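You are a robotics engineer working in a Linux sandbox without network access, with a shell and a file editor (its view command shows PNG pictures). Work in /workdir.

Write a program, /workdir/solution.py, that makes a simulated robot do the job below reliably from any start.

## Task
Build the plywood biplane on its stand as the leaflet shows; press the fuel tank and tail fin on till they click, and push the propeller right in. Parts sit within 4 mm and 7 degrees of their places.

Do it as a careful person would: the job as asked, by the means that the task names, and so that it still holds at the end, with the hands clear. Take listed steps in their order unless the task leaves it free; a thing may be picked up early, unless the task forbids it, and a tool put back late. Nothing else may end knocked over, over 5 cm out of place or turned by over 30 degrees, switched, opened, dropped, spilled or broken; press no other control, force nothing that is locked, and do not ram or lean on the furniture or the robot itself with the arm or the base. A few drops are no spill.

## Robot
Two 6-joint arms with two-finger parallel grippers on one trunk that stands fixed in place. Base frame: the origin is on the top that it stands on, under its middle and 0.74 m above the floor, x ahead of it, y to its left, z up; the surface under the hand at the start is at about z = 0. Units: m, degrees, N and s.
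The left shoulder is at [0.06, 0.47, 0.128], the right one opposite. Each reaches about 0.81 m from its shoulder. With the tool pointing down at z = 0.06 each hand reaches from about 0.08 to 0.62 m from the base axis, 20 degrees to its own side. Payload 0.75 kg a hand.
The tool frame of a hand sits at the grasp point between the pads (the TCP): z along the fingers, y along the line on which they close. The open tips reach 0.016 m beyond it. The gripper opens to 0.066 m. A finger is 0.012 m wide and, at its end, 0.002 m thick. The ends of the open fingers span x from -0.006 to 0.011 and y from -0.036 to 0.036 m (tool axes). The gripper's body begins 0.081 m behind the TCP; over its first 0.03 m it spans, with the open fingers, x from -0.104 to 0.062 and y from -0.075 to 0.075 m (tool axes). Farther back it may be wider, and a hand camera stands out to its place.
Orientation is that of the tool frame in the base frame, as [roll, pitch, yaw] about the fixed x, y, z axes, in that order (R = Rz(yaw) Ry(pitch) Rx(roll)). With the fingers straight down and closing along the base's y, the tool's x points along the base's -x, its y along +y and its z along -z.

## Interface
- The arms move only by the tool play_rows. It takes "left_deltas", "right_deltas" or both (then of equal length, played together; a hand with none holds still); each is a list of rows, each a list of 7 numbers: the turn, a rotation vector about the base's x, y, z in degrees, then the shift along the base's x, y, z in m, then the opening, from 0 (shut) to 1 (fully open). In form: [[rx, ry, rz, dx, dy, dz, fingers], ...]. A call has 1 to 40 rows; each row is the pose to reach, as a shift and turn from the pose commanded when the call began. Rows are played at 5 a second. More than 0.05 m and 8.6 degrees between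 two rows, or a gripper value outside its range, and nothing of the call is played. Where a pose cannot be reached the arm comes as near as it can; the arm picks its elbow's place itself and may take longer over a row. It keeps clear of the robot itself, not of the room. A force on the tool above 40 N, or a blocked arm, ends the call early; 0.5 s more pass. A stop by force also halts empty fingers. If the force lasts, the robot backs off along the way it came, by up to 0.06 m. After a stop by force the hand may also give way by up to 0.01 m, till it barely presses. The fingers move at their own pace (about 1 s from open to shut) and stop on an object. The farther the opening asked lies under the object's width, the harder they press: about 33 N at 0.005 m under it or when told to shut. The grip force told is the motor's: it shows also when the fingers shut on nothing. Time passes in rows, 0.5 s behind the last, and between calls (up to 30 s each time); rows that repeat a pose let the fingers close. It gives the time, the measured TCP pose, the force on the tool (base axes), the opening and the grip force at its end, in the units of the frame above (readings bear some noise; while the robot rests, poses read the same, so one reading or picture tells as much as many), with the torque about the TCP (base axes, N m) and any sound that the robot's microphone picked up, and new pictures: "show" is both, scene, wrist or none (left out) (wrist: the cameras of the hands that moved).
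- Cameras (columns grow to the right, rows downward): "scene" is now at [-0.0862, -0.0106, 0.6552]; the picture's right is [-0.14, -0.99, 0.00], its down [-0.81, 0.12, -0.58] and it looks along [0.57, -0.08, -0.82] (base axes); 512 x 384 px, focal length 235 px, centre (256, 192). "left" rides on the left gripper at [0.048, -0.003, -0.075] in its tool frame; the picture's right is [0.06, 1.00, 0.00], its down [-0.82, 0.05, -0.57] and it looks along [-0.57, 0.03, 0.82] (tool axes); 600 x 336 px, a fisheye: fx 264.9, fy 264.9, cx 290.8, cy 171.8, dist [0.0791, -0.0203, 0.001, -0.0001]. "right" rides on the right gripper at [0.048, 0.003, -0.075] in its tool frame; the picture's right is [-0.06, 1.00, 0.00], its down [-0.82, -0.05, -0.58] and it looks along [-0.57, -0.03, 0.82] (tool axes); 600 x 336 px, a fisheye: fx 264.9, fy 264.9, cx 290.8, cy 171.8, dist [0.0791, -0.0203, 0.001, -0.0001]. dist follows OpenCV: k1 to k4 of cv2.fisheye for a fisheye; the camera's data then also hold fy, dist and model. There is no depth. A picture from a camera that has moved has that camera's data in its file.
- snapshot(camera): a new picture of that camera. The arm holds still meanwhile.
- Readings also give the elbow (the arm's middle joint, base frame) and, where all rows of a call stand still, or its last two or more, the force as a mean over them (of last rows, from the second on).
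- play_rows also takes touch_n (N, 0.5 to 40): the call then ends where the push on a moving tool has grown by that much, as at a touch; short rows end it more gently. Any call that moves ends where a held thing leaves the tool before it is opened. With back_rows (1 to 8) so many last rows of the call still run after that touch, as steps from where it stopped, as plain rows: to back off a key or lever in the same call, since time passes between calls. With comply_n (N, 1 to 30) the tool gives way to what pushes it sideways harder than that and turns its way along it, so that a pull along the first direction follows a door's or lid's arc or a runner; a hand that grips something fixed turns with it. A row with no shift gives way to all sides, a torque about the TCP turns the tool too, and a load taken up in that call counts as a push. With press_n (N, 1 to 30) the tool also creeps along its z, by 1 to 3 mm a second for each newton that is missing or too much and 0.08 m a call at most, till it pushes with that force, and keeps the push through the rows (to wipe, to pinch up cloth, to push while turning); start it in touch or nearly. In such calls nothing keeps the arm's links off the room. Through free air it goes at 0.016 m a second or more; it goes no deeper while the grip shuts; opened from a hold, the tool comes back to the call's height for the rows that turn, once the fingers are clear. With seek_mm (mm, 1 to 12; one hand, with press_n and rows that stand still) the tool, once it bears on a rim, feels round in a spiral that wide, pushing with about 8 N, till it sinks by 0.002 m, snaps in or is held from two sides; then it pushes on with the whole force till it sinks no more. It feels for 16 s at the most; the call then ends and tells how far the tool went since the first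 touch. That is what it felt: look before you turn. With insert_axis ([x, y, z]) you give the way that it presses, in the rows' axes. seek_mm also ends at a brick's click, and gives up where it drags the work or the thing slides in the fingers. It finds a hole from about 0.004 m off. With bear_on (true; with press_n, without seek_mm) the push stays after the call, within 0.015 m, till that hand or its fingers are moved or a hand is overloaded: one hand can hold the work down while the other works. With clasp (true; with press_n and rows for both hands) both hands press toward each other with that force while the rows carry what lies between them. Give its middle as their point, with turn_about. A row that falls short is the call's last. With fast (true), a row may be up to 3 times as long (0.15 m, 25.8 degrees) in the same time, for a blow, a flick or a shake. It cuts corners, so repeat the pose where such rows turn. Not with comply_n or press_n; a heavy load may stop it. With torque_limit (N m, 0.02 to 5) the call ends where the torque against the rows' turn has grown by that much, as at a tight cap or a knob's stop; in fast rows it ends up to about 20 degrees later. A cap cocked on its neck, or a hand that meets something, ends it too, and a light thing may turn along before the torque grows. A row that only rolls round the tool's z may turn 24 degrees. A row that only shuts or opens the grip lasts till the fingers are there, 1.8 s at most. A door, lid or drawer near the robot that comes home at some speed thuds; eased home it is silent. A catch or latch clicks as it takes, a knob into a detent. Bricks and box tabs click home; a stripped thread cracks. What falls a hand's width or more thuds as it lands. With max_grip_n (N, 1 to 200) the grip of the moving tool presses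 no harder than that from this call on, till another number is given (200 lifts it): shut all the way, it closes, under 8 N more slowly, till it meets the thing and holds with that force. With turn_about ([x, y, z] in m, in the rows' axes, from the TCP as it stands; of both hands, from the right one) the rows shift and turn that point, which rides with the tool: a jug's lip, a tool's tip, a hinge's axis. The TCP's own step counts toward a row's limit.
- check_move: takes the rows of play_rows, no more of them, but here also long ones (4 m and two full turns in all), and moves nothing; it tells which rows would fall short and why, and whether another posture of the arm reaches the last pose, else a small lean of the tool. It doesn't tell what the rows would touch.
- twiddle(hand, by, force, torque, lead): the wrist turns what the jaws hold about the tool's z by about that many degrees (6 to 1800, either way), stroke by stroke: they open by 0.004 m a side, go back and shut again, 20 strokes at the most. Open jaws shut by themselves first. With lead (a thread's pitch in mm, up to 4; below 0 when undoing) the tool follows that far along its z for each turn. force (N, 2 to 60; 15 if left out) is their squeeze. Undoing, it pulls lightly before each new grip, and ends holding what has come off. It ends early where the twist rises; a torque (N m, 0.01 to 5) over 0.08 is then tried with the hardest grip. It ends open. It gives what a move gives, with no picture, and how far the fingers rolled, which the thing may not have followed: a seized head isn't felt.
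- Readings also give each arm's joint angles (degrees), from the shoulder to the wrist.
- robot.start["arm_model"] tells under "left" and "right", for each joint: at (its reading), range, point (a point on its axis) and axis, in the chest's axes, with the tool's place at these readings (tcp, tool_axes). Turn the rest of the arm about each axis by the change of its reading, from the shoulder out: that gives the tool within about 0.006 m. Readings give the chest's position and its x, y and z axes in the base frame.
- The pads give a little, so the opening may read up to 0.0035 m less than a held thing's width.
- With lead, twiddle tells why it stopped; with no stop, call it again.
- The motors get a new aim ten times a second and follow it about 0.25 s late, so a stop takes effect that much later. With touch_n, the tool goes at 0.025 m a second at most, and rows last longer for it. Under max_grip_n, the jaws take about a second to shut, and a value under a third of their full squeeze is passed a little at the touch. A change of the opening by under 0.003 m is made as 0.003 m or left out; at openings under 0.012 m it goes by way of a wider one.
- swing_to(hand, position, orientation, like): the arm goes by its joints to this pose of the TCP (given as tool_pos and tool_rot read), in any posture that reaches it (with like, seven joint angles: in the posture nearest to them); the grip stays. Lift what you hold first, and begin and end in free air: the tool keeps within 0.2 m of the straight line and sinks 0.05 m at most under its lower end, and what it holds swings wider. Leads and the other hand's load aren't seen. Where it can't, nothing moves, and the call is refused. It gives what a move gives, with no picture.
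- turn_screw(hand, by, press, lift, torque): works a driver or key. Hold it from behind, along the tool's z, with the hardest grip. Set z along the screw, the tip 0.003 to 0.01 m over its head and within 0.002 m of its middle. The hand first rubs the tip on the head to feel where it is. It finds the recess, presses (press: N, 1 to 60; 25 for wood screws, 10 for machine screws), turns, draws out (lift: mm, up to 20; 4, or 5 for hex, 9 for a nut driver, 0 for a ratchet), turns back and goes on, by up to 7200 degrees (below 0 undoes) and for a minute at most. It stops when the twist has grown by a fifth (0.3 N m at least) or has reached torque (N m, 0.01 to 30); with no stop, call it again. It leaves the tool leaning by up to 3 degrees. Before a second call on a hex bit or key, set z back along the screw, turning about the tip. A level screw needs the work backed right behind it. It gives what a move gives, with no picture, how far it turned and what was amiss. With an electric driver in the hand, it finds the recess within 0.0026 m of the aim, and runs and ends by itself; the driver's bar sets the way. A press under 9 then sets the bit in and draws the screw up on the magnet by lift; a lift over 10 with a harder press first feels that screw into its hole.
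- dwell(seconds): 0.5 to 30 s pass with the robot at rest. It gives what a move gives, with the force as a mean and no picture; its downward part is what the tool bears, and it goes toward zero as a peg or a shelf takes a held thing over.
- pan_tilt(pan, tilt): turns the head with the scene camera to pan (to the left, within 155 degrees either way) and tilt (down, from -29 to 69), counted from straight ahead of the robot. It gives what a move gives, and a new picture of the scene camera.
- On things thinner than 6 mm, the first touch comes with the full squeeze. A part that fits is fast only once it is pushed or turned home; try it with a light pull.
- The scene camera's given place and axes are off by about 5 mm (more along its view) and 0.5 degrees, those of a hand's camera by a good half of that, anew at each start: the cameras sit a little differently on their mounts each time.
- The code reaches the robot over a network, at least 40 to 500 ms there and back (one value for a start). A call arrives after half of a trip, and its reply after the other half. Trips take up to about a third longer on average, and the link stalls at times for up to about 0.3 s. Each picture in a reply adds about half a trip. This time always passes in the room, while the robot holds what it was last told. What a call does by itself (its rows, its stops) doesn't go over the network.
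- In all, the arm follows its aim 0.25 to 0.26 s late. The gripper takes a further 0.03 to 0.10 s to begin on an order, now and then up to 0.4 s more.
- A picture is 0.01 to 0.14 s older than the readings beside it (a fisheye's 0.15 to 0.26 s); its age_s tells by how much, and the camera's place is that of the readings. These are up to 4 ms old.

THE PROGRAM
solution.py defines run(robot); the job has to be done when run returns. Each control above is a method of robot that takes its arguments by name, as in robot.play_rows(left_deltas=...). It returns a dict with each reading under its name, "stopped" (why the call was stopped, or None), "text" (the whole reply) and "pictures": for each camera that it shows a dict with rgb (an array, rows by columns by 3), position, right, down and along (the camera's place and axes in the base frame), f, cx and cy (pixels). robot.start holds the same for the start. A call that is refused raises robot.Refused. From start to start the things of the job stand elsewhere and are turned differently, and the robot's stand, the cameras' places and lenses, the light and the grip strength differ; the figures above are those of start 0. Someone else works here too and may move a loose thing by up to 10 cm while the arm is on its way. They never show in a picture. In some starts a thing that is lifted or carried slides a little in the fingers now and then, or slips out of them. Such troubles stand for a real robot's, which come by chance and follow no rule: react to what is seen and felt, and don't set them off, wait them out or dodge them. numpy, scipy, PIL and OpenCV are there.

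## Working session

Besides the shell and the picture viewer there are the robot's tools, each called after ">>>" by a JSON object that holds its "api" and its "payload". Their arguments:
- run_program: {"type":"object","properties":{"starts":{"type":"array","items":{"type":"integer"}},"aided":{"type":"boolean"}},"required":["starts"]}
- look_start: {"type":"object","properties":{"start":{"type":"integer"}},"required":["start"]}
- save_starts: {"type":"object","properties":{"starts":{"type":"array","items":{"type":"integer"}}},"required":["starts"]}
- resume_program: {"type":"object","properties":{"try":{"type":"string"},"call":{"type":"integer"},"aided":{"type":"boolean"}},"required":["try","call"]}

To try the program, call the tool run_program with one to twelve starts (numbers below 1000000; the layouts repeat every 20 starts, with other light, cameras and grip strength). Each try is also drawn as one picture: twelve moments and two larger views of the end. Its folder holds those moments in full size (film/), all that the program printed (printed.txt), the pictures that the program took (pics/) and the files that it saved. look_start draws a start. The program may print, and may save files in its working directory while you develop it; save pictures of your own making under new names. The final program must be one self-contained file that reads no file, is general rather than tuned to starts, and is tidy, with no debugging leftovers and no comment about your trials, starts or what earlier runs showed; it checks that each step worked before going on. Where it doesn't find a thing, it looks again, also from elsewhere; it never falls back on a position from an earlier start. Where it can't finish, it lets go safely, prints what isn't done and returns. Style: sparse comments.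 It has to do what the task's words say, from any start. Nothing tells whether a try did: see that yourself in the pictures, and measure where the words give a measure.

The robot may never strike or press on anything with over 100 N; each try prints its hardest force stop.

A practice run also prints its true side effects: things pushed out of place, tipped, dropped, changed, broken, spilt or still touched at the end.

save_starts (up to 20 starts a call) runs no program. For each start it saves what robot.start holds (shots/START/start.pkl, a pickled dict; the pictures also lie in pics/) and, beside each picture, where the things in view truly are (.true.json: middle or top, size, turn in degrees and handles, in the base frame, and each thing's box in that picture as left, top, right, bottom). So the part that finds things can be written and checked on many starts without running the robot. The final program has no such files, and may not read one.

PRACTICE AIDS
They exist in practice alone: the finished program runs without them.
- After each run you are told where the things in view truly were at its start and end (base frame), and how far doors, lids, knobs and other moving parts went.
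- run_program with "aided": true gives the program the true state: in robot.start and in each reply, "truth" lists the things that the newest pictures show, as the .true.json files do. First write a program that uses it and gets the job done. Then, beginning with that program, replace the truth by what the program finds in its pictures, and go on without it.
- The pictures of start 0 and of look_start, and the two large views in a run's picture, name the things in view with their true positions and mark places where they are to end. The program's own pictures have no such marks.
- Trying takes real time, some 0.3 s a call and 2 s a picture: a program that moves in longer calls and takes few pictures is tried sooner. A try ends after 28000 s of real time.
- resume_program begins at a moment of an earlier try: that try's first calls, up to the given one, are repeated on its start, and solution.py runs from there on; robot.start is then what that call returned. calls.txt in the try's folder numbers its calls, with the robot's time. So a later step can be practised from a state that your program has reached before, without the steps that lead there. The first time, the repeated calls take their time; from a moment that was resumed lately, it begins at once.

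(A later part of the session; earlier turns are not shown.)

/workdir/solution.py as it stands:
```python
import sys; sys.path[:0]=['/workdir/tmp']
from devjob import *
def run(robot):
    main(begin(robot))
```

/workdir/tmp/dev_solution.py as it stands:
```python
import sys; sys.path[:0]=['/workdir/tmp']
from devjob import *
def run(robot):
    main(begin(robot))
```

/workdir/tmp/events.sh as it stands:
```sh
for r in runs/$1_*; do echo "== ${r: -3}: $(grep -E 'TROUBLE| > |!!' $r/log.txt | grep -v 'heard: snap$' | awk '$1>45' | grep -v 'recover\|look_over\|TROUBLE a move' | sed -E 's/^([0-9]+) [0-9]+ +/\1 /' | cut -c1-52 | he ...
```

>>> {"api": "run_program", "payload": {"starts": [377,378,379,380,381,382,383,384,385,386,387,388]}}

```text
start 377: the program ran to its end; ended at 1032 s after 475 calls; force stops 0; side effects: none; picture: runs/061_start377/film.png
truly, at the start (base frame, m): biplane stand middle [0.285, 0.077, 0.041], turned 89.0 degrees; undercarriage middle [0.311, -0.128, 0.04], turned -88.0 degrees; lower wing middle [0.328, 0.439, 0.028], turned -90.0 degrees; fuselage middle [0.413, -0.175, 0.051], turned -178.0 degrees; wing strut middle [0.316, -0.21, 0.036], turned -88.0 degrees; wing strut middle [0.317, -0.248, 0.036], turned -88.0 degrees; upper wing middle [0.401, 0.439, 0.028], turned -90.0 degrees; tailplane middle [0.258, 0.512, 0.028], turned -90.0 degrees; propeller middle [0.335, -0.284, 0.043], turned 2.0 degrees; fuel tank middle [0.192, 0.434, 0.007], turned -107.0 degrees; tail fin middle [0.153, 0.268, 0.006], turned -55.0 degrees; fuselage parts board middle [0.361, -0.192, 0.025], turned -88.0 degrees; biplane leaflet middle [0.606, 0.045, 0.133], turned -89.0 degrees; wing parts board middle [0.333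, 0.439, 0.013], turned -90.0 degrees
truly, at the end (base frame, m): biplane stand middle [0.284, 0.074, 0.041], turned 88.0 degrees; undercarriage middle [0.309, 0.073, 0.043], turned -92.0 degrees; lower wing middle [0.309, 0.073, 0.063], turned -93.0 degrees; fuselage middle [0.281, 0.074, 0.101], turned 89.0 degrees; wing strut middle [0.313, 0.151, 0.092], turned 88.0 degrees; wing strut middle [0.306, -0.005, 0.092], turned -93.0 degrees; upper wing middle [0.309, 0.074, 0.121], turned -93.0 degrees; tailplane middle [0.213, 0.076, 0.095], turned 89.0 degrees; propeller middle [0.359, 0.072, 0.086], turned 89.0 degrees; fuel tank middle [0.31, 0.074, 0.131], turned -91.0 degrees; tail fin middle [0.211, 0.076, 0.12], turned 88.0 degrees; wing parts board middle [0.333, 0.439, 0.013], turned -90.0 degrees; fuselage parts board middle [0.359, -0.194, 0.025], turned -88.0 degrees; biplane leaflet middle [0.606, 0.045, 0.133], turned -89.0 degrees
done 10

start 378: the program ran to its end; ended at 952 s after 477 calls; force stops 0; side effects: none; picture: runs/061_start378/film.png
truly, at the start (base frame, m): biplane stand middle [0.297, 0.077, 0.041], turned -100.0 degrees; undercarriage middle [0.362, -0.335, 0.036], turned 172.0 degrees; lower wing middle [0.334, 0.433, 0.028], turned -79.0 degrees; fuselage middle [0.446, 0.169, 0.035], turned 3.0 degrees; wing strut middle [0.304, -0.181, 0.036], turned -92.0 degrees; wing strut middle [0.303, -0.219, 0.036], turned -92.0 degrees; upper wing middle [0.406, 0.447, 0.028], turned -79.0 degrees; tailplane middle [0.251, 0.49, 0.028], turned -79.0 degrees; propeller middle [0.317, -0.256, 0.043], turned -2.0 degrees; fuel tank middle [0.292, 0.261, 0.007], turned 53.0 degrees; tail fin middle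 [0.253, 0.191, 0.006], turned -174.0 degrees; fuselage parts board middle [0.351, -0.167, 0.025], turned -92.0 degrees; wing parts board middle [0.339, 0.434, 0.013], turned -79.0 degrees; biplane leaflet middle [0.604, 0.146, 0.133], turned -93.0 degrees
truly, at the end (base frame, m): biplane stand middle [0.295, 0.073, 0.041], turned -99.0 degrees; undercarriage middle [0.269, 0.077, 0.043], turned -99.0 degrees; lower wing middle [0.269, 0.077, 0.063], turned -99.0 degrees; fuselage middle [0.297, 0.073, 0.101], turned -98.0 degrees; wing strut middle [0.257, 0.0, 0.092], turned -99.0 degrees; wing strut middle [0.281, 0.154, 0.092], turned -99.0 degrees; upper wing middle [0.269, 0.077, 0.121], turned -99.0 degrees; tailplane middle [0.365, 0.064, 0.095], turned -98.0 degrees; propeller middle [0.219, 0.084, 0.086], turned -99.0 degrees; fuel tank middle [0.269, 0.077, 0.131], turned 82.0 degrees; tail fin middle [0.366, 0.063, 0.12], turned -98.0 degrees; wing parts board middle [0.339, 0.434, 0.013], turned -79.0 degrees; fuselage parts board middle [0.35, -0.167, 0.025], turned -92.0 degrees; biplane leaflet middle [0.604, 0.146, 0.133], turned -93.0 degrees
done 10

start 379: the program ran to its end; ended at 1100 s after 536 calls; force stops 0; side effects: none; picture: runs/061_start379/film.png
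truly, at the start (base frame, m): biplane stand middle [0.278, -0.049, 0.041], turned 89.0 degrees; undercarriage middle [0.116, -0.16, 0.036], turned 63.0 degrees; lower wing middle [0.27, 0.259, 0.028], turned -58.0 degrees; fuselage middle [0.177, -0.342, 0.035], turned -178.0 degrees; wing strut middle [0.29, -0.36, 0.036], turned -88.0 degrees; wing strut middle [0.291, -0.398, 0.036], turned -88.0 degrees; upper wing middle [0.332, 0.298, 0.028], turned -58.0 degrees; tailplane middle [0.172, 0.282, 0.028], turned -58.0 degrees; propeller middle [0.308, -0.434, 0.043], turned 2.0 degrees; fuel tank middle [0.214, 0.152, 0.016], turned 87.0 degrees; tail fin middle [0.208, 0.118, 0.006], turned 121.0 degrees; fuselage parts board middle [0.336, -0.343, 0.025], turned -88.0 degrees; wing parts board middle [0.274, 0.261, 0.013], turned -58.0 degrees; biplane leaflet middle [0.616, -0.034, 0.133], turned -88.0 degrees
truly, at the end (base frame, m): biplane stand middle [0.278, -0.056, 0.041], turned 86.0 degrees; undercarriage middle [0.303, -0.058, 0.043], turned -94.0 degrees; lower wing middle [0.303, -0.058, 0.063], turned 86.0 degrees; fuselage middle [0.275, -0.056, 0.101], turned 86.0 degrees; wing strut middle [0.308, 0.02, 0.092], turned -94.0 degrees; wing strut middle [0.298, -0.136, 0.092], turned -94.0 degrees; upper wing middle [0.303, -0.058, 0.121], turned -94.0 degrees; tailplane middle [0.207, -0.052, 0.095], turned 86.0 degrees; propeller middle [0.353, -0.061, 0.086], turned 88.0 degrees; fuel tank middle [0.303, -0.058, 0.131], turned 86.0 degrees; tail fin middle [0.205, -0.052, 0.12], turned 86.0 degrees; fuselage parts board middle [0.335, -0.343, 0.025], turned -89.0 degrees; wing parts board middle [0.274, 0.261, 0.013], turned -58.0 degrees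; biplane leaflet middle [0.616, -0.034, 0.133], turned -88.0 degrees
done 10

start 380: the program ran to its end; ended at 950 s after 439 calls; force stops 0; side effects: none; picture: runs/061_start380/film.png
truly, at the start (base frame, m): biplane stand middle [0.252, -0.013, 0.041], turned 118.0 degrees; undercarriage middle [0.281, -0.161, 0.036], turned 176.0 degrees; lower wing middle [0.276, 0.263, 0.028], turned -91.0 degrees; fuselage middle [0.289, -0.547, 0.035], turned -94.0 degrees; wing strut middle [0.246, -0.377, 0.036], turned -93.0 degrees; wing strut middle [0.244, -0.415, 0.036], turned -93.0 degrees; upper wing middle [0.349, 0.262, 0.028], turned -91.0 degrees; tailplane middle [0.206, 0.336, 0.028], turned -91.0 degrees; propeller middle [0.258, -0.452, 0.043], turned -3.0 degrees; fuel tank middle [0.135, 0.202, 0.007], turned 89.0 degrees; tail fin middle [0.203, 0.177, 0.038], turned -1.0 degrees; biplane leaflet middle [0.534, -0.045, 0.133], turned -93.0 degrees; fuselage parts board middle [0.293, -0.363, 0.025], turned -93.0 degrees; wing parts board middle [0.281, 0.263, 0.013], turned -91.0 degrees
truly, at the end (base frame, m): biplane stand middle [0.251, -0.015, 0.041], turned 117.0 degrees; undercarriage middle [0.274, -0.003, 0.043], turned 117.0 degrees; lower wing middle [0.274, -0.003, 0.063], turned -63.0 degrees; fuselage middle [0.248, -0.016, 0.101], turned 118.0 degrees; wing strut middle [0.238, 0.067, 0.092], turned -63.0 degrees; wing strut middle [0.309, -0.072, 0.092], turned -63.0 degrees; upper wing middle [0.274, -0.003, 0.121], turned -63.0 degrees; tailplane middle [0.188, -0.049, 0.095], turned 117.0 degrees; propeller middle [0.317, 0.021, 0.086], turned 118.0 degrees; fuel tank middle [0.274, -0.003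, 0.131], turned -62.0 degrees; tail fin middle [0.187, -0.049, 0.12], turned 118.0 degrees; fuselage parts board middle [0.292, -0.363, 0.025], turned -94.0 degrees; wing parts board middle [0.281, 0.263, 0.013], turned -91.0 degrees; biplane leaflet middle [0.534, -0.045, 0.133], turned -93.0 degrees
done 10

start 381: the program ran to its end; ended at 973 s after 443 calls; force stops 0; side effects: none; picture: runs/061_start381/film.png
truly, at the start (base frame, m): biplane stand middle [0.328, 0.07, 0.041], turned -101.0 degrees; undercarriage middle [0.294, -0.165, 0.04], turned -83.0 degrees; lower wing middle [0.33, 0.356, 0.028], turned -94.0 degrees; fuselage middle [0.167, -0.164, 0.035], turned -166.0 degrees; wing strut middle [0.307, -0.246, 0.036], turned -83.0 degrees; wing strut middle [0.312, -0.284, 0.036], turned -83.0 degrees; upper wing middle [0.403, 0.35, 0.028], turned -94.0 degrees; tailplane middle [0.265, 0.433, 0.028], turned -94.0 degrees; propeller middle [0.332, -0.318, 0.043], turned 7.0 degrees; fuel tank middle [0.194, 0.308, 0.007], turned 14.0 degrees; tail fin middle [0.17, 0.223, 0.006], turned -116.0 degrees; fuselage parts board middle [0.35, -0.224, 0.025], turned -83.0 degrees; biplane leaflet middle [0.602, 0.047, 0.133], turned -93.0 degrees; wing parts board middle [0.335, 0.355, 0.013], turned -94.0 degrees
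truly, at the end (base frame, m): biplane stand middle [0.327, 0.069, 0.041], turned -101.0 degrees; undercarriage middle [0.301, 0.073, 0.043], turned -101.0 degrees; lower wing middle [0.301, 0.073, 0.063], turned -100.0 degrees; fuselage middle [0.33, 0.069, 0.101], turned -100.0 degrees; wing strut middle [0.287, -0.003, 0.092], turned -100.0 degrees; wing strut middle [0.315, 0.15, 0.092], turned -100.0 degrees; upper wing middle [0.302, 0.073, 0.121], turned -100.0 degrees; tailplane middle [0.397, 0.057, 0.095], turned -100.0 degrees; propeller middle [0.252, 0.082, 0.086], turned -101.0 degrees; fuel tank middle [0.301, 0.073, 0.131], turned 80.0 degrees; tail fin middle [0.398, 0.057, 0.12], turned -100.0 degrees; wing parts board middle [0.335, 0.355, 0.013], turned -94.0 degrees; fuselage parts board middle [0.35, -0.224, 0.025], turned -83.0 degrees; biplane leaflet middle [0.602, 0.047, 0.133], turned -93.0 degrees
done 10

start 382: the program ran to its end; ended at 1041 s after 481 calls; force stops 0; side effects: none; picture: runs/061_start382/film.png
truly, at the start (base frame, m): biplane stand middle [0.299, 0.051, 0.041], turned 159.0 degrees; undercarriage middle [0.118, -0.034, 0.036], turned -122.0 degrees; lower wing middle [0.281, 0.391, 0.028], turned -93.0 degrees; fuselage middle [0.322, -0.239, 0.051], turned -178.0 degrees; wing strut middle [0.225, -0.273, 0.036], turned -88.0 degrees; wing strut middle [0.226, -0.311, 0.036], turned -88.0 degrees; upper wing middle [0.354, 0.388, 0.028], turned -93.0 degrees; tailplane middle [0.213, 0.467, 0.028], turned -93.0 degrees; propeller middle [0.243, -0.347, 0.043], turned 2.0 degrees; fuel tank middle [0.168, 0.298, 0.015], turned -94.0 degrees; tail fin middle [0.166, 0.157, 0.006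], turned 32.0 degrees; biplane leaflet middle [0.524, 0.098, 0.133], turned -93.0 degrees; wing parts board middle [0.286, 0.391, 0.013], turned -93.0 degrees; fuselage parts board middle [0.27, -0.256, 0.025], turned -88.0 degrees
truly, at the end (base frame, m): biplane stand middle [0.299, 0.051, 0.041], turned 159.0 degrees; undercarriage middle [0.308, 0.075, 0.043], turned 159.0 degrees; lower wing middle [0.308, 0.075, 0.063], turned -22.0 degrees; fuselage middle [0.298, 0.048, 0.101], turned 159.0 degrees; wing strut middle [0.236, 0.104, 0.092], turned -22.0 degrees; wing strut middle [0.381, 0.046, 0.092], turned -22.0 degrees; upper wing middle [0.308, 0.075, 0.121], turned -22.0 degrees; tailplane middle [0.273, -0.016, 0.095], turned 159.0 degrees; propeller middle [0.327, 0.121, 0.086], turned 158.0 degrees; fuel tank middle [0.308, 0.075, 0.131], turned 158.0 degrees; tail fin middle [0.273, -0.017, 0.12], turned 159.0 degrees; wing parts board middle [0.286, 0.391, 0.013], turned -93.0 degrees; fuselage parts board middle [0.27, -0.256, 0.025], turned -88.0 degrees; biplane leaflet middle [0.524, 0.098, 0.133], turned -93.0 degrees
done 10

start 383: the program ran to its end; ended at 1140 s after 458 calls; force stops 0; side effects: none; picture: runs/061_start383/film.png
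truly, at the start (base frame, m): biplane stand middle [0.305, 0.044, 0.041], turned 93.0 degrees; undercarriage middle [0.153, -0.343, 0.036], turned 90.0 degrees; lower wing middle [0.27, 0.344, 0.028], turned -108.0 degrees; fuselage middle [0.14, -0.102, 0.035], turned 177.0 degrees; wing strut middle [0.24, -0.277, 0.036], turned -91.0 degrees; wing strut middle [0.24, -0.315, 0.036], turned -91.0 degrees; upper wing middle [0.339, 0.322, 0.028], turned -108.0 degrees; tailplane middle [0.224, 0.435, 0.028], turned -108.0 degrees; propeller middle [0.256, -0.351, 0.043], turned -1.0 degrees; fuel tank middle [0.157, 0.367, 0.007], turned 52.0 degrees; tail fin middle [0.21, 0.198, 0.006], turned 143.0 degrees; wing parts board middle [0.274, 0.343, 0.013], turned -108.0 degrees; biplane leaflet middle [0.546, 0.076, 0.133], turned -92.0 degrees; fuselage parts board middle [0.287, -0.261, 0.025], turned -91.0 degrees
truly, at the end (base frame, m): biplane stand middle [0.303, 0.041, 0.041], turned 92.0 degrees; undercarriage middle [0.329, 0.042, 0.043], turned -88.0 degrees; lower wing middle [0.329, 0.042, 0.063], turned -88.0 degrees; fuselage middle [0.301, 0.041, 0.101], turned 93.0 degrees; wing strut middle [0.326, 0.12, 0.092], turned 93.0 degrees; wing strut middle [0.333, -0.036, 0.092], turned -88.0 degrees; upper wing middle [0.329, 0.043, 0.121], turned -88.0 degrees; tailplane middle [0.233, 0.037, 0.095], turned 93.0 degrees; propeller middle [0.379, 0.045, 0.086], turned 93.0 degrees; fuel tank middle [0.33, 0.043, 0.131], turned -87.0 degrees; tail fin middle [0.231, 0.038, 0.12], turned 93.0 degrees; wing parts board middle [0.274, 0.343, 0.013], turned -108.0 degrees; fuselage parts board middle [0.285, -0.262, 0.025], turned -91.0 degrees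; biplane leaflet middle [0.546, 0.076, 0.133], turned -92.0 degrees
done 10

start 384: the program ran to its end; ended at 965 s after 470 calls; force stops 0; side effects: none; picture: runs/061_start384/film.png
truly, at the start (base frame, m): biplane stand middle [0.248, -0.054, 0.041], turned -91.0 degrees; undercarriage middle [0.252, -0.292, 0.04], turned -86.0 degrees; lower wing middle [0.291, 0.18, 0.028], turned -86.0 degrees; fuselage middle [0.251, -0.171, 0.035], turned -72.0 degrees; wing strut middle [0.26, -0.374, 0.036], turned -86.0 degrees; wing strut middle [0.262, -0.412, 0.036], turned -86.0 degrees; upper wing middle [0.364, 0.185, 0.028], turned -86.0 degrees; tailplane middle [0.216, 0.248, 0.028], turned -86.0 degrees; propeller middle [0.281, -0.447, 0.043], turned 4.0 degrees; fuel tank middle [0.222, 0.154, 0.023], turned 4.0 degrees; tail fin middle [0.127, 0.126, 0.006], turned -52.0 degrees; wing parts board middle [0.296, 0.181, 0.013], turned -86.0 degrees; biplane leaflet middle [0.568, -0.005, 0.133], turned -89.0 degrees; fuselage parts board middle [0.304, -0.355, 0.025], turned -86.0 degrees
truly, at the end (base frame, m): biplane stand middle [0.248, -0.057, 0.041], turned -90.0 degrees; undercarriage middle [0.222, -0.057, 0.043], turned -90.0 degrees; lower wing middle [0.222, -0.057, 0.063], turned -90.0 degrees; fuselage middle [0.251, -0.057, 0.101], turned -90.0 degrees; wing strut middle [0.223, -0.135, 0.092], turned -89.0 degrees; wing strut middle [0.222, 0.021, 0.092], turned -90.0 degrees; upper wing middle [0.222, -0.057, 0.121], turned -90.0 degrees; tailplane middle [0.319, -0.056, 0.095], turned -90.0 degrees; propeller middle [0.172, -0.058, 0.086], turned -89.0 degrees; fuel tank middle [0.222, -0.057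, 0.131], turned -89.0 degrees; tail fin middle [0.321, -0.056, 0.12], turned -89.0 degrees; fuselage parts board middle [0.304, -0.355, 0.025], turned -86.0 degrees; wing parts board middle [0.296, 0.181, 0.013], turned -86.0 degrees; biplane leaflet middle [0.568, -0.005, 0.133], turned -89.0 degrees
done 10

start 385: the program ran to its end; ended at 979 s after 471 calls; force stops 0; side effects: none; picture: runs/061_start385/film.png
truly, at the start (base frame, m): biplane stand middle [0.318, -0.022, 0.041], turned 159.0 degrees; undercarriage middle [0.301, -0.227, 0.04], turned -95.0 degrees; lower wing middle [0.341, 0.3, 0.028], turned -91.0 degrees; fuselage middle [0.396, -0.286, 0.051], turned 175.0 degrees; wing strut middle [0.296, -0.308, 0.036], turned -95.0 degrees; wing strut middle [0.292, -0.346, 0.036], turned -95.0 degrees; upper wing middle [0.414, 0.298, 0.028], turned -91.0 degrees; tailplane middle [0.271, 0.374, 0.028], turned -91.0 degrees; propeller middle [0.305, -0.384, 0.043], turned -5.0 degrees; fuel tank middle [0.274, 0.211, 0.023], turned -106.0 degrees; tail fin middle [0.362, 0.132, 0.006], turned -140.0 degrees; fuselage parts board middle [0.343, -0.297, 0.025], turned -95.0 degrees; wing parts board middle [0.346, 0.3, 0.013], turned -91.0 degrees; biplane leaflet middle [0.585, 0.051, 0.133], turned -86.0 degrees
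truly, at the end (base frame, m): biplane stand middle [0.315, -0.027, 0.041], turned 160.0 degrees; undercarriage middle [0.324, -0.003, 0.043], turned -20.0 degrees; lower wing middle [0.324, -0.003, 0.063], turned -20.0 degrees; fuselage middle [0.314, -0.03, 0.101], turned 160.0 degrees; wing strut middle [0.251, 0.024, 0.092], turned -20.0 degrees; wing strut middle [0.397, -0.03, 0.092], turned -20.0 degrees; upper wing middle [0.324, -0.003, 0.121], turned -21.0 degrees; tailplane middle [0.291, -0.094, 0.095], turned 161.0 degrees; propeller middle [0.34, 0.044, 0.086], turned 161.0 degrees; fuel tank middle [0.324, -0.003, 0.131], turned -20.0 degrees; tail fin middle [0.291, -0.096, 0.12], turned 161.0 degrees; fuselage parts board middle [0.342, -0.296, 0.025], turned -95.0 degrees; wing parts board middle [0.346, 0.3, 0.013], turned -91.0 degrees; biplane leaflet middle [0.585, 0.051, 0.133], turned -86.0 degrees
done 10

start 386: the program ran to its end; ended at 999 s after 473 calls; force stops 0; side effects: none; picture: runs/061_start386/film.png
truly, at the start (base frame, m): biplane stand middle [0.301, 0.059, 0.041], turned -69.0 degrees; undercarriage middle [0.055, -0.098, 0.036], turned 94.0 degrees; lower wing middle [0.332, 0.325, 0.028], turned -94.0 degrees; fuselage middle [0.372, -0.19, 0.051], turned -165.0 degrees; wing strut middle [0.286, -0.247, 0.036], turned -75.0 degrees; wing strut middle [0.296, -0.283, 0.036], turned -75.0 degrees; upper wing middle [0.405, 0.321, 0.028], turned -94.0 degrees; tailplane middle [0.266, 0.402, 0.028], turned -94.0 degrees; propeller middle [0.321, -0.314, 0.043], turned 15.0 degrees; fuel tank middle [0.189, 0.376, 0.007], turned 151.0 degrees; tail fin middle [0.196, 0.222, 0.009],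 turned -153.0 degrees; wing parts board middle [0.337, 0.325, 0.013], turned -94.0 degrees; fuselage parts board middle [0.326, -0.219, 0.025], turned -75.0 degrees; biplane leaflet middle [0.598, 0.066, 0.133], turned -95.0 degrees
truly, at the end (base frame, m): biplane stand middle [0.301, 0.057, 0.041], turned -69.0 degrees; undercarriage middle [0.276, 0.047, 0.043], turned -69.0 degrees; lower wing middle [0.276, 0.047, 0.063], turned -69.0 degrees; fuselage middle [0.303, 0.058, 0.101], turned -68.0 degrees; wing strut middle [0.305, -0.026, 0.092], turned -69.0 degrees; wing strut middle [0.248, 0.12, 0.092], turned -69.0 degrees; upper wing middle [0.277, 0.047, 0.121], turned -69.0 degrees; tailplane middle [0.367, 0.083, 0.095], turned -68.0 degrees; propeller middle [0.23, 0.029, 0.086], turned -68.0 degrees; fuel tank middle [0.276, 0.047, 0.131], turned 112.0 degrees; tail fin middle [0.368, 0.083, 0.12], turned -68.0 degrees; wing parts board middle [0.337, 0.325, 0.013], turned -94.0 degrees; fuselage parts board middle [0.325, -0.219, 0.025], turned -75.0 degrees; biplane leaflet middle [0.598, 0.066, 0.133], turned -95.0 degrees
done 10

start 387: the program ran to its end; ended at 911 s after 457 calls; force stops 0; side effects: none; picture: runs/061_start387/film.png
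truly, at the start (base frame, m): biplane stand middle [0.286, 0.019, 0.041], turned -26.0 degrees; undercarriage middle [0.305, -0.179, 0.04], turned -93.0 degrees; lower wing middle [0.333, 0.362, 0.028], turned -85.0 degrees; fuselage middle [0.402, -0.235, 0.051], turned 177.0 degrees; wing strut middle [0.303, -0.261, 0.036], turned -93.0 degrees; wing strut middle [0.3, -0.299, 0.036], turned -93.0 degrees; upper wing middle [0.406, 0.369, 0.028], turned -85.0 degrees; tailplane middle [0.256, 0.427, 0.028], turned -85.0 degrees; propeller middle [0.314, -0.336, 0.043], turned -3.0 degrees; fuel tank middle [0.191, 0.33, 0.007], turned 93.0 degrees; tail fin middle [0.155, 0.189, 0.006], turned 44.0 degrees; fuselage parts board middle [0.349, -0.248, 0.025], turned -93.0 degrees; wing parts board middle [0.338, 0.363, 0.013], turned -85.0 degrees; biplane leaflet middle [0.596, 0.088, 0.133], turned -92.0 degrees
truly, at the end (base frame, m): biplane stand middle [0.286, 0.017, 0.041], turned -26.0 degrees; undercarriage middle [0.274, -0.006, 0.043], turned -26.0 degrees; lower wing middle [0.274, -0.006, 0.063], turned -26.0 degrees; fuselage middle [0.287, 0.019, 0.101], turned -27.0 degrees; wing strut middle [0.344, -0.041, 0.092], turned -26.0 degrees; wing strut middle [0.204, 0.028, 0.092], turned -26.0 degrees; upper wing middle [0.274, -0.006, 0.121], turned -26.0 degrees; tailplane middle [0.318, 0.08, 0.095], turned -27.0 degrees; propeller middle [0.251, -0.051, 0.086], turned -27.0 degrees; fuel tank middle [0.274, -0.006, 0.131], turned -27.0 degrees; tail fin middle [0.319, 0.082, 0.12], turned -26.0 degrees; fuselage parts board middle [0.347, -0.249, 0.025], turned -93.0 degrees; wing parts board middle [0.338, 0.363, 0.013], turned -85.0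 degrees; biplane leaflet middle [0.596, 0.088, 0.133], turned -92.0 degrees
done 10

start 388: the program ran to its end; ended at 1167 s after 530 calls; force stops 0; side effects: none; picture: runs/061_start388/film.png
truly, at the start (base frame, m): biplane stand middle [0.333, -0.012, 0.041], turned -83.0 degrees; undercarriage middle [0.124, -0.224, 0.036], turned -71.0 degrees; lower wing middle [0.318, 0.302, 0.028], turned -94.0 degrees; fuselage middle [0.16, -0.117, 0.035], turned 93.0 degrees; wing strut middle [0.279, -0.296, 0.036], turned -87.0 degrees; wing strut middle [0.281, -0.334, 0.036], turned -87.0 degrees; upper wing middle [0.391, 0.297, 0.028], turned -94.0 degrees; tailplane middle [0.253, 0.38, 0.028], turned -94.0 degrees; propeller middle [0.299, -0.37, 0.043], turned 3.0 degrees; fuel tank middle [0.277, 0.158, 0.01], turned 87.0 degrees; tail fin middle [0.158, 0.111, 0.006], turned 142.0 degrees; wing parts board middle [0.323, 0.302, 0.013], turned -94.0 degrees; biplane leaflet middle [0.584, -0.013, 0.133], turned -80.0 degrees; fuselage parts board middle [0.324, -0.278, 0.025], turned -87.0 degrees
truly, at the end (base frame, m): biplane stand middle [0.333, -0.014, 0.041], turned -83.0 degrees; undercarriage middle [0.307, -0.018, 0.043], turned -83.0 degrees; lower wing middle [0.307, -0.018, 0.063], turned -83.0 degrees; fuselage middle [0.335, -0.014, 0.101], turned -82.0 degrees; wing strut middle [0.316, -0.095, 0.092], turned -83.0 degrees; wing strut middle [0.297, 0.06, 0.092], turned -83.0 degrees; upper wing middle [0.307, -0.018, 0.121], turned -83.0 degrees; tailplane middle [0.403, -0.005, 0.095], turned -83.0 degrees; propeller middle [0.258, -0.024, 0.086], turned -84.0 degrees; fuel tank middle [0.307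, -0.018, 0.131], turned 98.0 degrees; tail fin middle [0.405, -0.004, 0.12], turned -83.0 degrees; wing parts board middle [0.323, 0.302, 0.013], turned -94.0 degrees; fuselage parts board middle [0.323, -0.278, 0.025], turned -87.0 degrees; biplane leaflet middle [0.584, -0.013, 0.133], turned -80.0 degrees
done 10
```

```bash
cd /workdir; df -h . | tail -1; bash tmp/events.sh 061; grep -h " END " runs/061_*/log.txt | cut -c1-260
```

```text
/dev/vda        252G   37G   45G  45% /
== 377: 168 TROUBLE the strut is not home|265 > drag tank|276 > towed [ 14. -79.   0.   0.   0.   0.]|
== 378: 81 > move_aside fin|94 > put_down left|302 > withdraw tank |456 > press propeller (0.3,)|
== 379: 173 > withdraw strut |192 > withdraw strut |205 > withdraw strut |222 > withdraw strut |241 > withdraw strut |241 TROUBLE the strut does not go on|263 > withdraw strut |279 > withdraw strut STUCK|508 > centre fin 52|
== 380: 335 > withdraw tailplane |
== 381: 195 TROUBLE the lower wing is not where it should be|210 > search strut|382 > askew tail -9.7 lift 0.5|
== 382: 137 > withdraw fuselage |217 > withdraw strut |234 > withdraw strut |457 > centre fin 52|
== 383: 247 > drag tank|259 > towed [-40. -69.   0.   0.   0.   0.]|298 TROUBLE the tank is not where it should be|407 > withdraw propeller |434 > centre fin 52|
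== 384: 428 > centre fin 52|445 > centre upper wing 48|
== 385: 268 > withdraw tank |450 > centre fin 52|
== 386: 71 > move_aside fin|84 > put_down left|104 !! play_rows stopped in row 11 (left hand): the |105 > search lower wing|446 > centre fin 52|
== 387: 270 > withdraw tank |408 > withdraw propeller |439 > press propeller (0.3,)|
== 388: 48 > search fin|252 > press upper wing (6,)|266 TROUBLE the upper wing is not home|
475 1032 END 10 un[ 0.2  0.1 -0.1] lo[ 0.   0.2 -0.1] fu[-0.1 -0.2  0.1] st[-0.2 -0.6 -0.1] st[ 0.1  0.4 -0.1] up[ 0.2  0.1 -0. ] ta[ 0.2 -0.2  0.3] ta[-1.  -0.1  0.2] fi[-0.9 -0.4  0.6] pr[ 0.8 -0.8 -0.4]
477 952 END 10 un[ 0.2  0.  -0.3] lo[ 0.4 -0.  -0.2] fu[-0.4 -0.3  0.1] st[ 0.1  0.2 -0.4] st[ 0.2 -0.9 -0.2] up[-0.1 -0.  -0.2] ta[ 0.2 -0.5  0.4] ta[-2.  -0.5  0.3] fi[-2.1 -0.7  0.9] pr[ 1.3 -1.1 -0.6]
536 1100 END 10 un[-0.   0.1 -0.1] lo[-0.3  0.2 -0.2] fu[-0.3  0.  -0.1] st[-0.1  0.6 -0.2] st[-0.3 -0.6  0. ] up[-0.1  0.3 -0.2] ta[ 0.1 -0.   0.1] ta[-1.3 -0.1  0.2] fi[-1.1 -0.   0.5] pr[ 0.8 -0.4 -0.7]
439 950 END 10 un[ 0.2  0.3 -0.1] lo[ 0.4  0.5 -0.2] fu[-0.2  0.3 -0. ] st[ 0.3 -0.1 -0.7] st[ 0.4  1.1 -0.2] up[ 0.3  0.5 -0.1] ta[0.3 0.1 0.2] ta[-1.2  0.3  0.4] fi[-1.2  0.2  0.7] pr[ 1.3 -0.2 -0.6]
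443 973 END 10 un[ 0.2  0.2 -0.1] lo[ 0.3  0.2 -0.2] fu[-0.2  0.2  0.1] st[ 0.1  0.8 -0.3] st[ 0.3 -0.4 -0. ] up[ 0.3  0.4 -0. ] ta[0.4 0.2 0.3] ta[-1.4  0.2  0.2] fi[-1.4  0.1  0.6] pr[ 1.  -0.5 -0.4]
481 1041 END 10 un[0.  0.4 0. ] lo[-0.   0.6 -0.2] fu[-0.   0.1  0.1] st[ 0.  -0.4 -0.1] st[ 0.2  1.1 -0.1] up[ 0.   0.5 -0. ] ta[-0.1  0.2  0.3] ta[0.6 0.  0.6] fi[ 0.4 -0.1  0.9] pr[-0.6 -0.4 -0.5]
458 1140 END 10 un[ 0.2 -0.1 -0.1] lo[ 0.2  0.1 -0.2] fu[-0.3 -0.1 -0. ] st[ 0.1  1.1 -0.2] st[ 0.4 -0.8 -0.3] up[ 0.3  0.2 -0.2] ta[ 0.4 -0.1  0.2] ta[-2.  -0.3  0.2] fi[-1.8 -0.1  0.5] pr[ 1.5 -0.5 -0.7]
470 965 END 10 un[ 0.1  0.3 -0.3] lo[ 0.4  0.2 -0.5] fu[-0.   0.  -0.1] st[0.5 1.  0.3] st[ 0.3 -0.3 -0.1] up[ 0.4  0.1 -0.2] ta[ 0.4 -0.1  0.1] ta[-0.7 -0.   0.2] fi[-0.6 -0.1  0.3] pr[ 0.8 -0.7 -0.5]
471 979 END 10 un[ 0.2  0.  -0. ] lo[ 0.1  0.3 -0.1] fu[-0.3 -0.   0. ] st[-0.4  0.3 -0. ] st[ 0.2  0.1 -0.1] up[ 0.1  0.3 -0.1] ta[0.  0.1 0.3] ta[-1.3  0.1  0.5] fi[-1.1  0.1  0.8] pr[ 0.8 -0.5 -0.6]
473 999 END 10 un[ 0.3 -0.  -0. ] lo[ 0.4 -0.1 -0.1] fu[ 0.1 -0.   0. ] st[0.5 0.1 0. ] st[ 0.7 -0.4 -0. ] up[ 0.3  0.2 -0. ] ta[ 0.4 -0.1  0.2] ta[-0.5  0.2  0.1] fi[-0.6 -0.   0.6] pr[ 1.1 -0.5 -0.5]
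457 911 END 10 un[ 0.1 -0.1 -0.4] lo[ 0.1 -0.3 -0.6] fu[ 0.6 -0.4  0.2] st[ 0.2 -0.5 -0.8] st[-0.   0.1 -0.5] up[-0.1 -0.3 -0.1] ta[ 0.2 -0.6  0.3] ta[ 1.6 -0.4  0.5] fi[ 1.8 -1.   0.9] pr[-0.4 -1.4 -0.8]
530 1167 END 10 un[ 0.2  0.1 -0.3] lo[ 0.4 -0.1 -0.3] fu[-0.   0.1 -0. ] st[ 0.4 -0.7 -0.4] st[ 0.5  0.1 -0. ] up[ 0.3  0.  -0.2] ta[ 0.2 -0.   0.2] ta[-0.6  0.2  0.2] fi[-0.6 -0.   0.6] pr[ 0.6 -0.5 -0.6]
```

```bash
cd /workdir && rm -f runs/059_*/state_*.pkl && cmp solution.py tmp/dev_solution.py && echo "dev stub in place"
```

```text
dev stub in place
```

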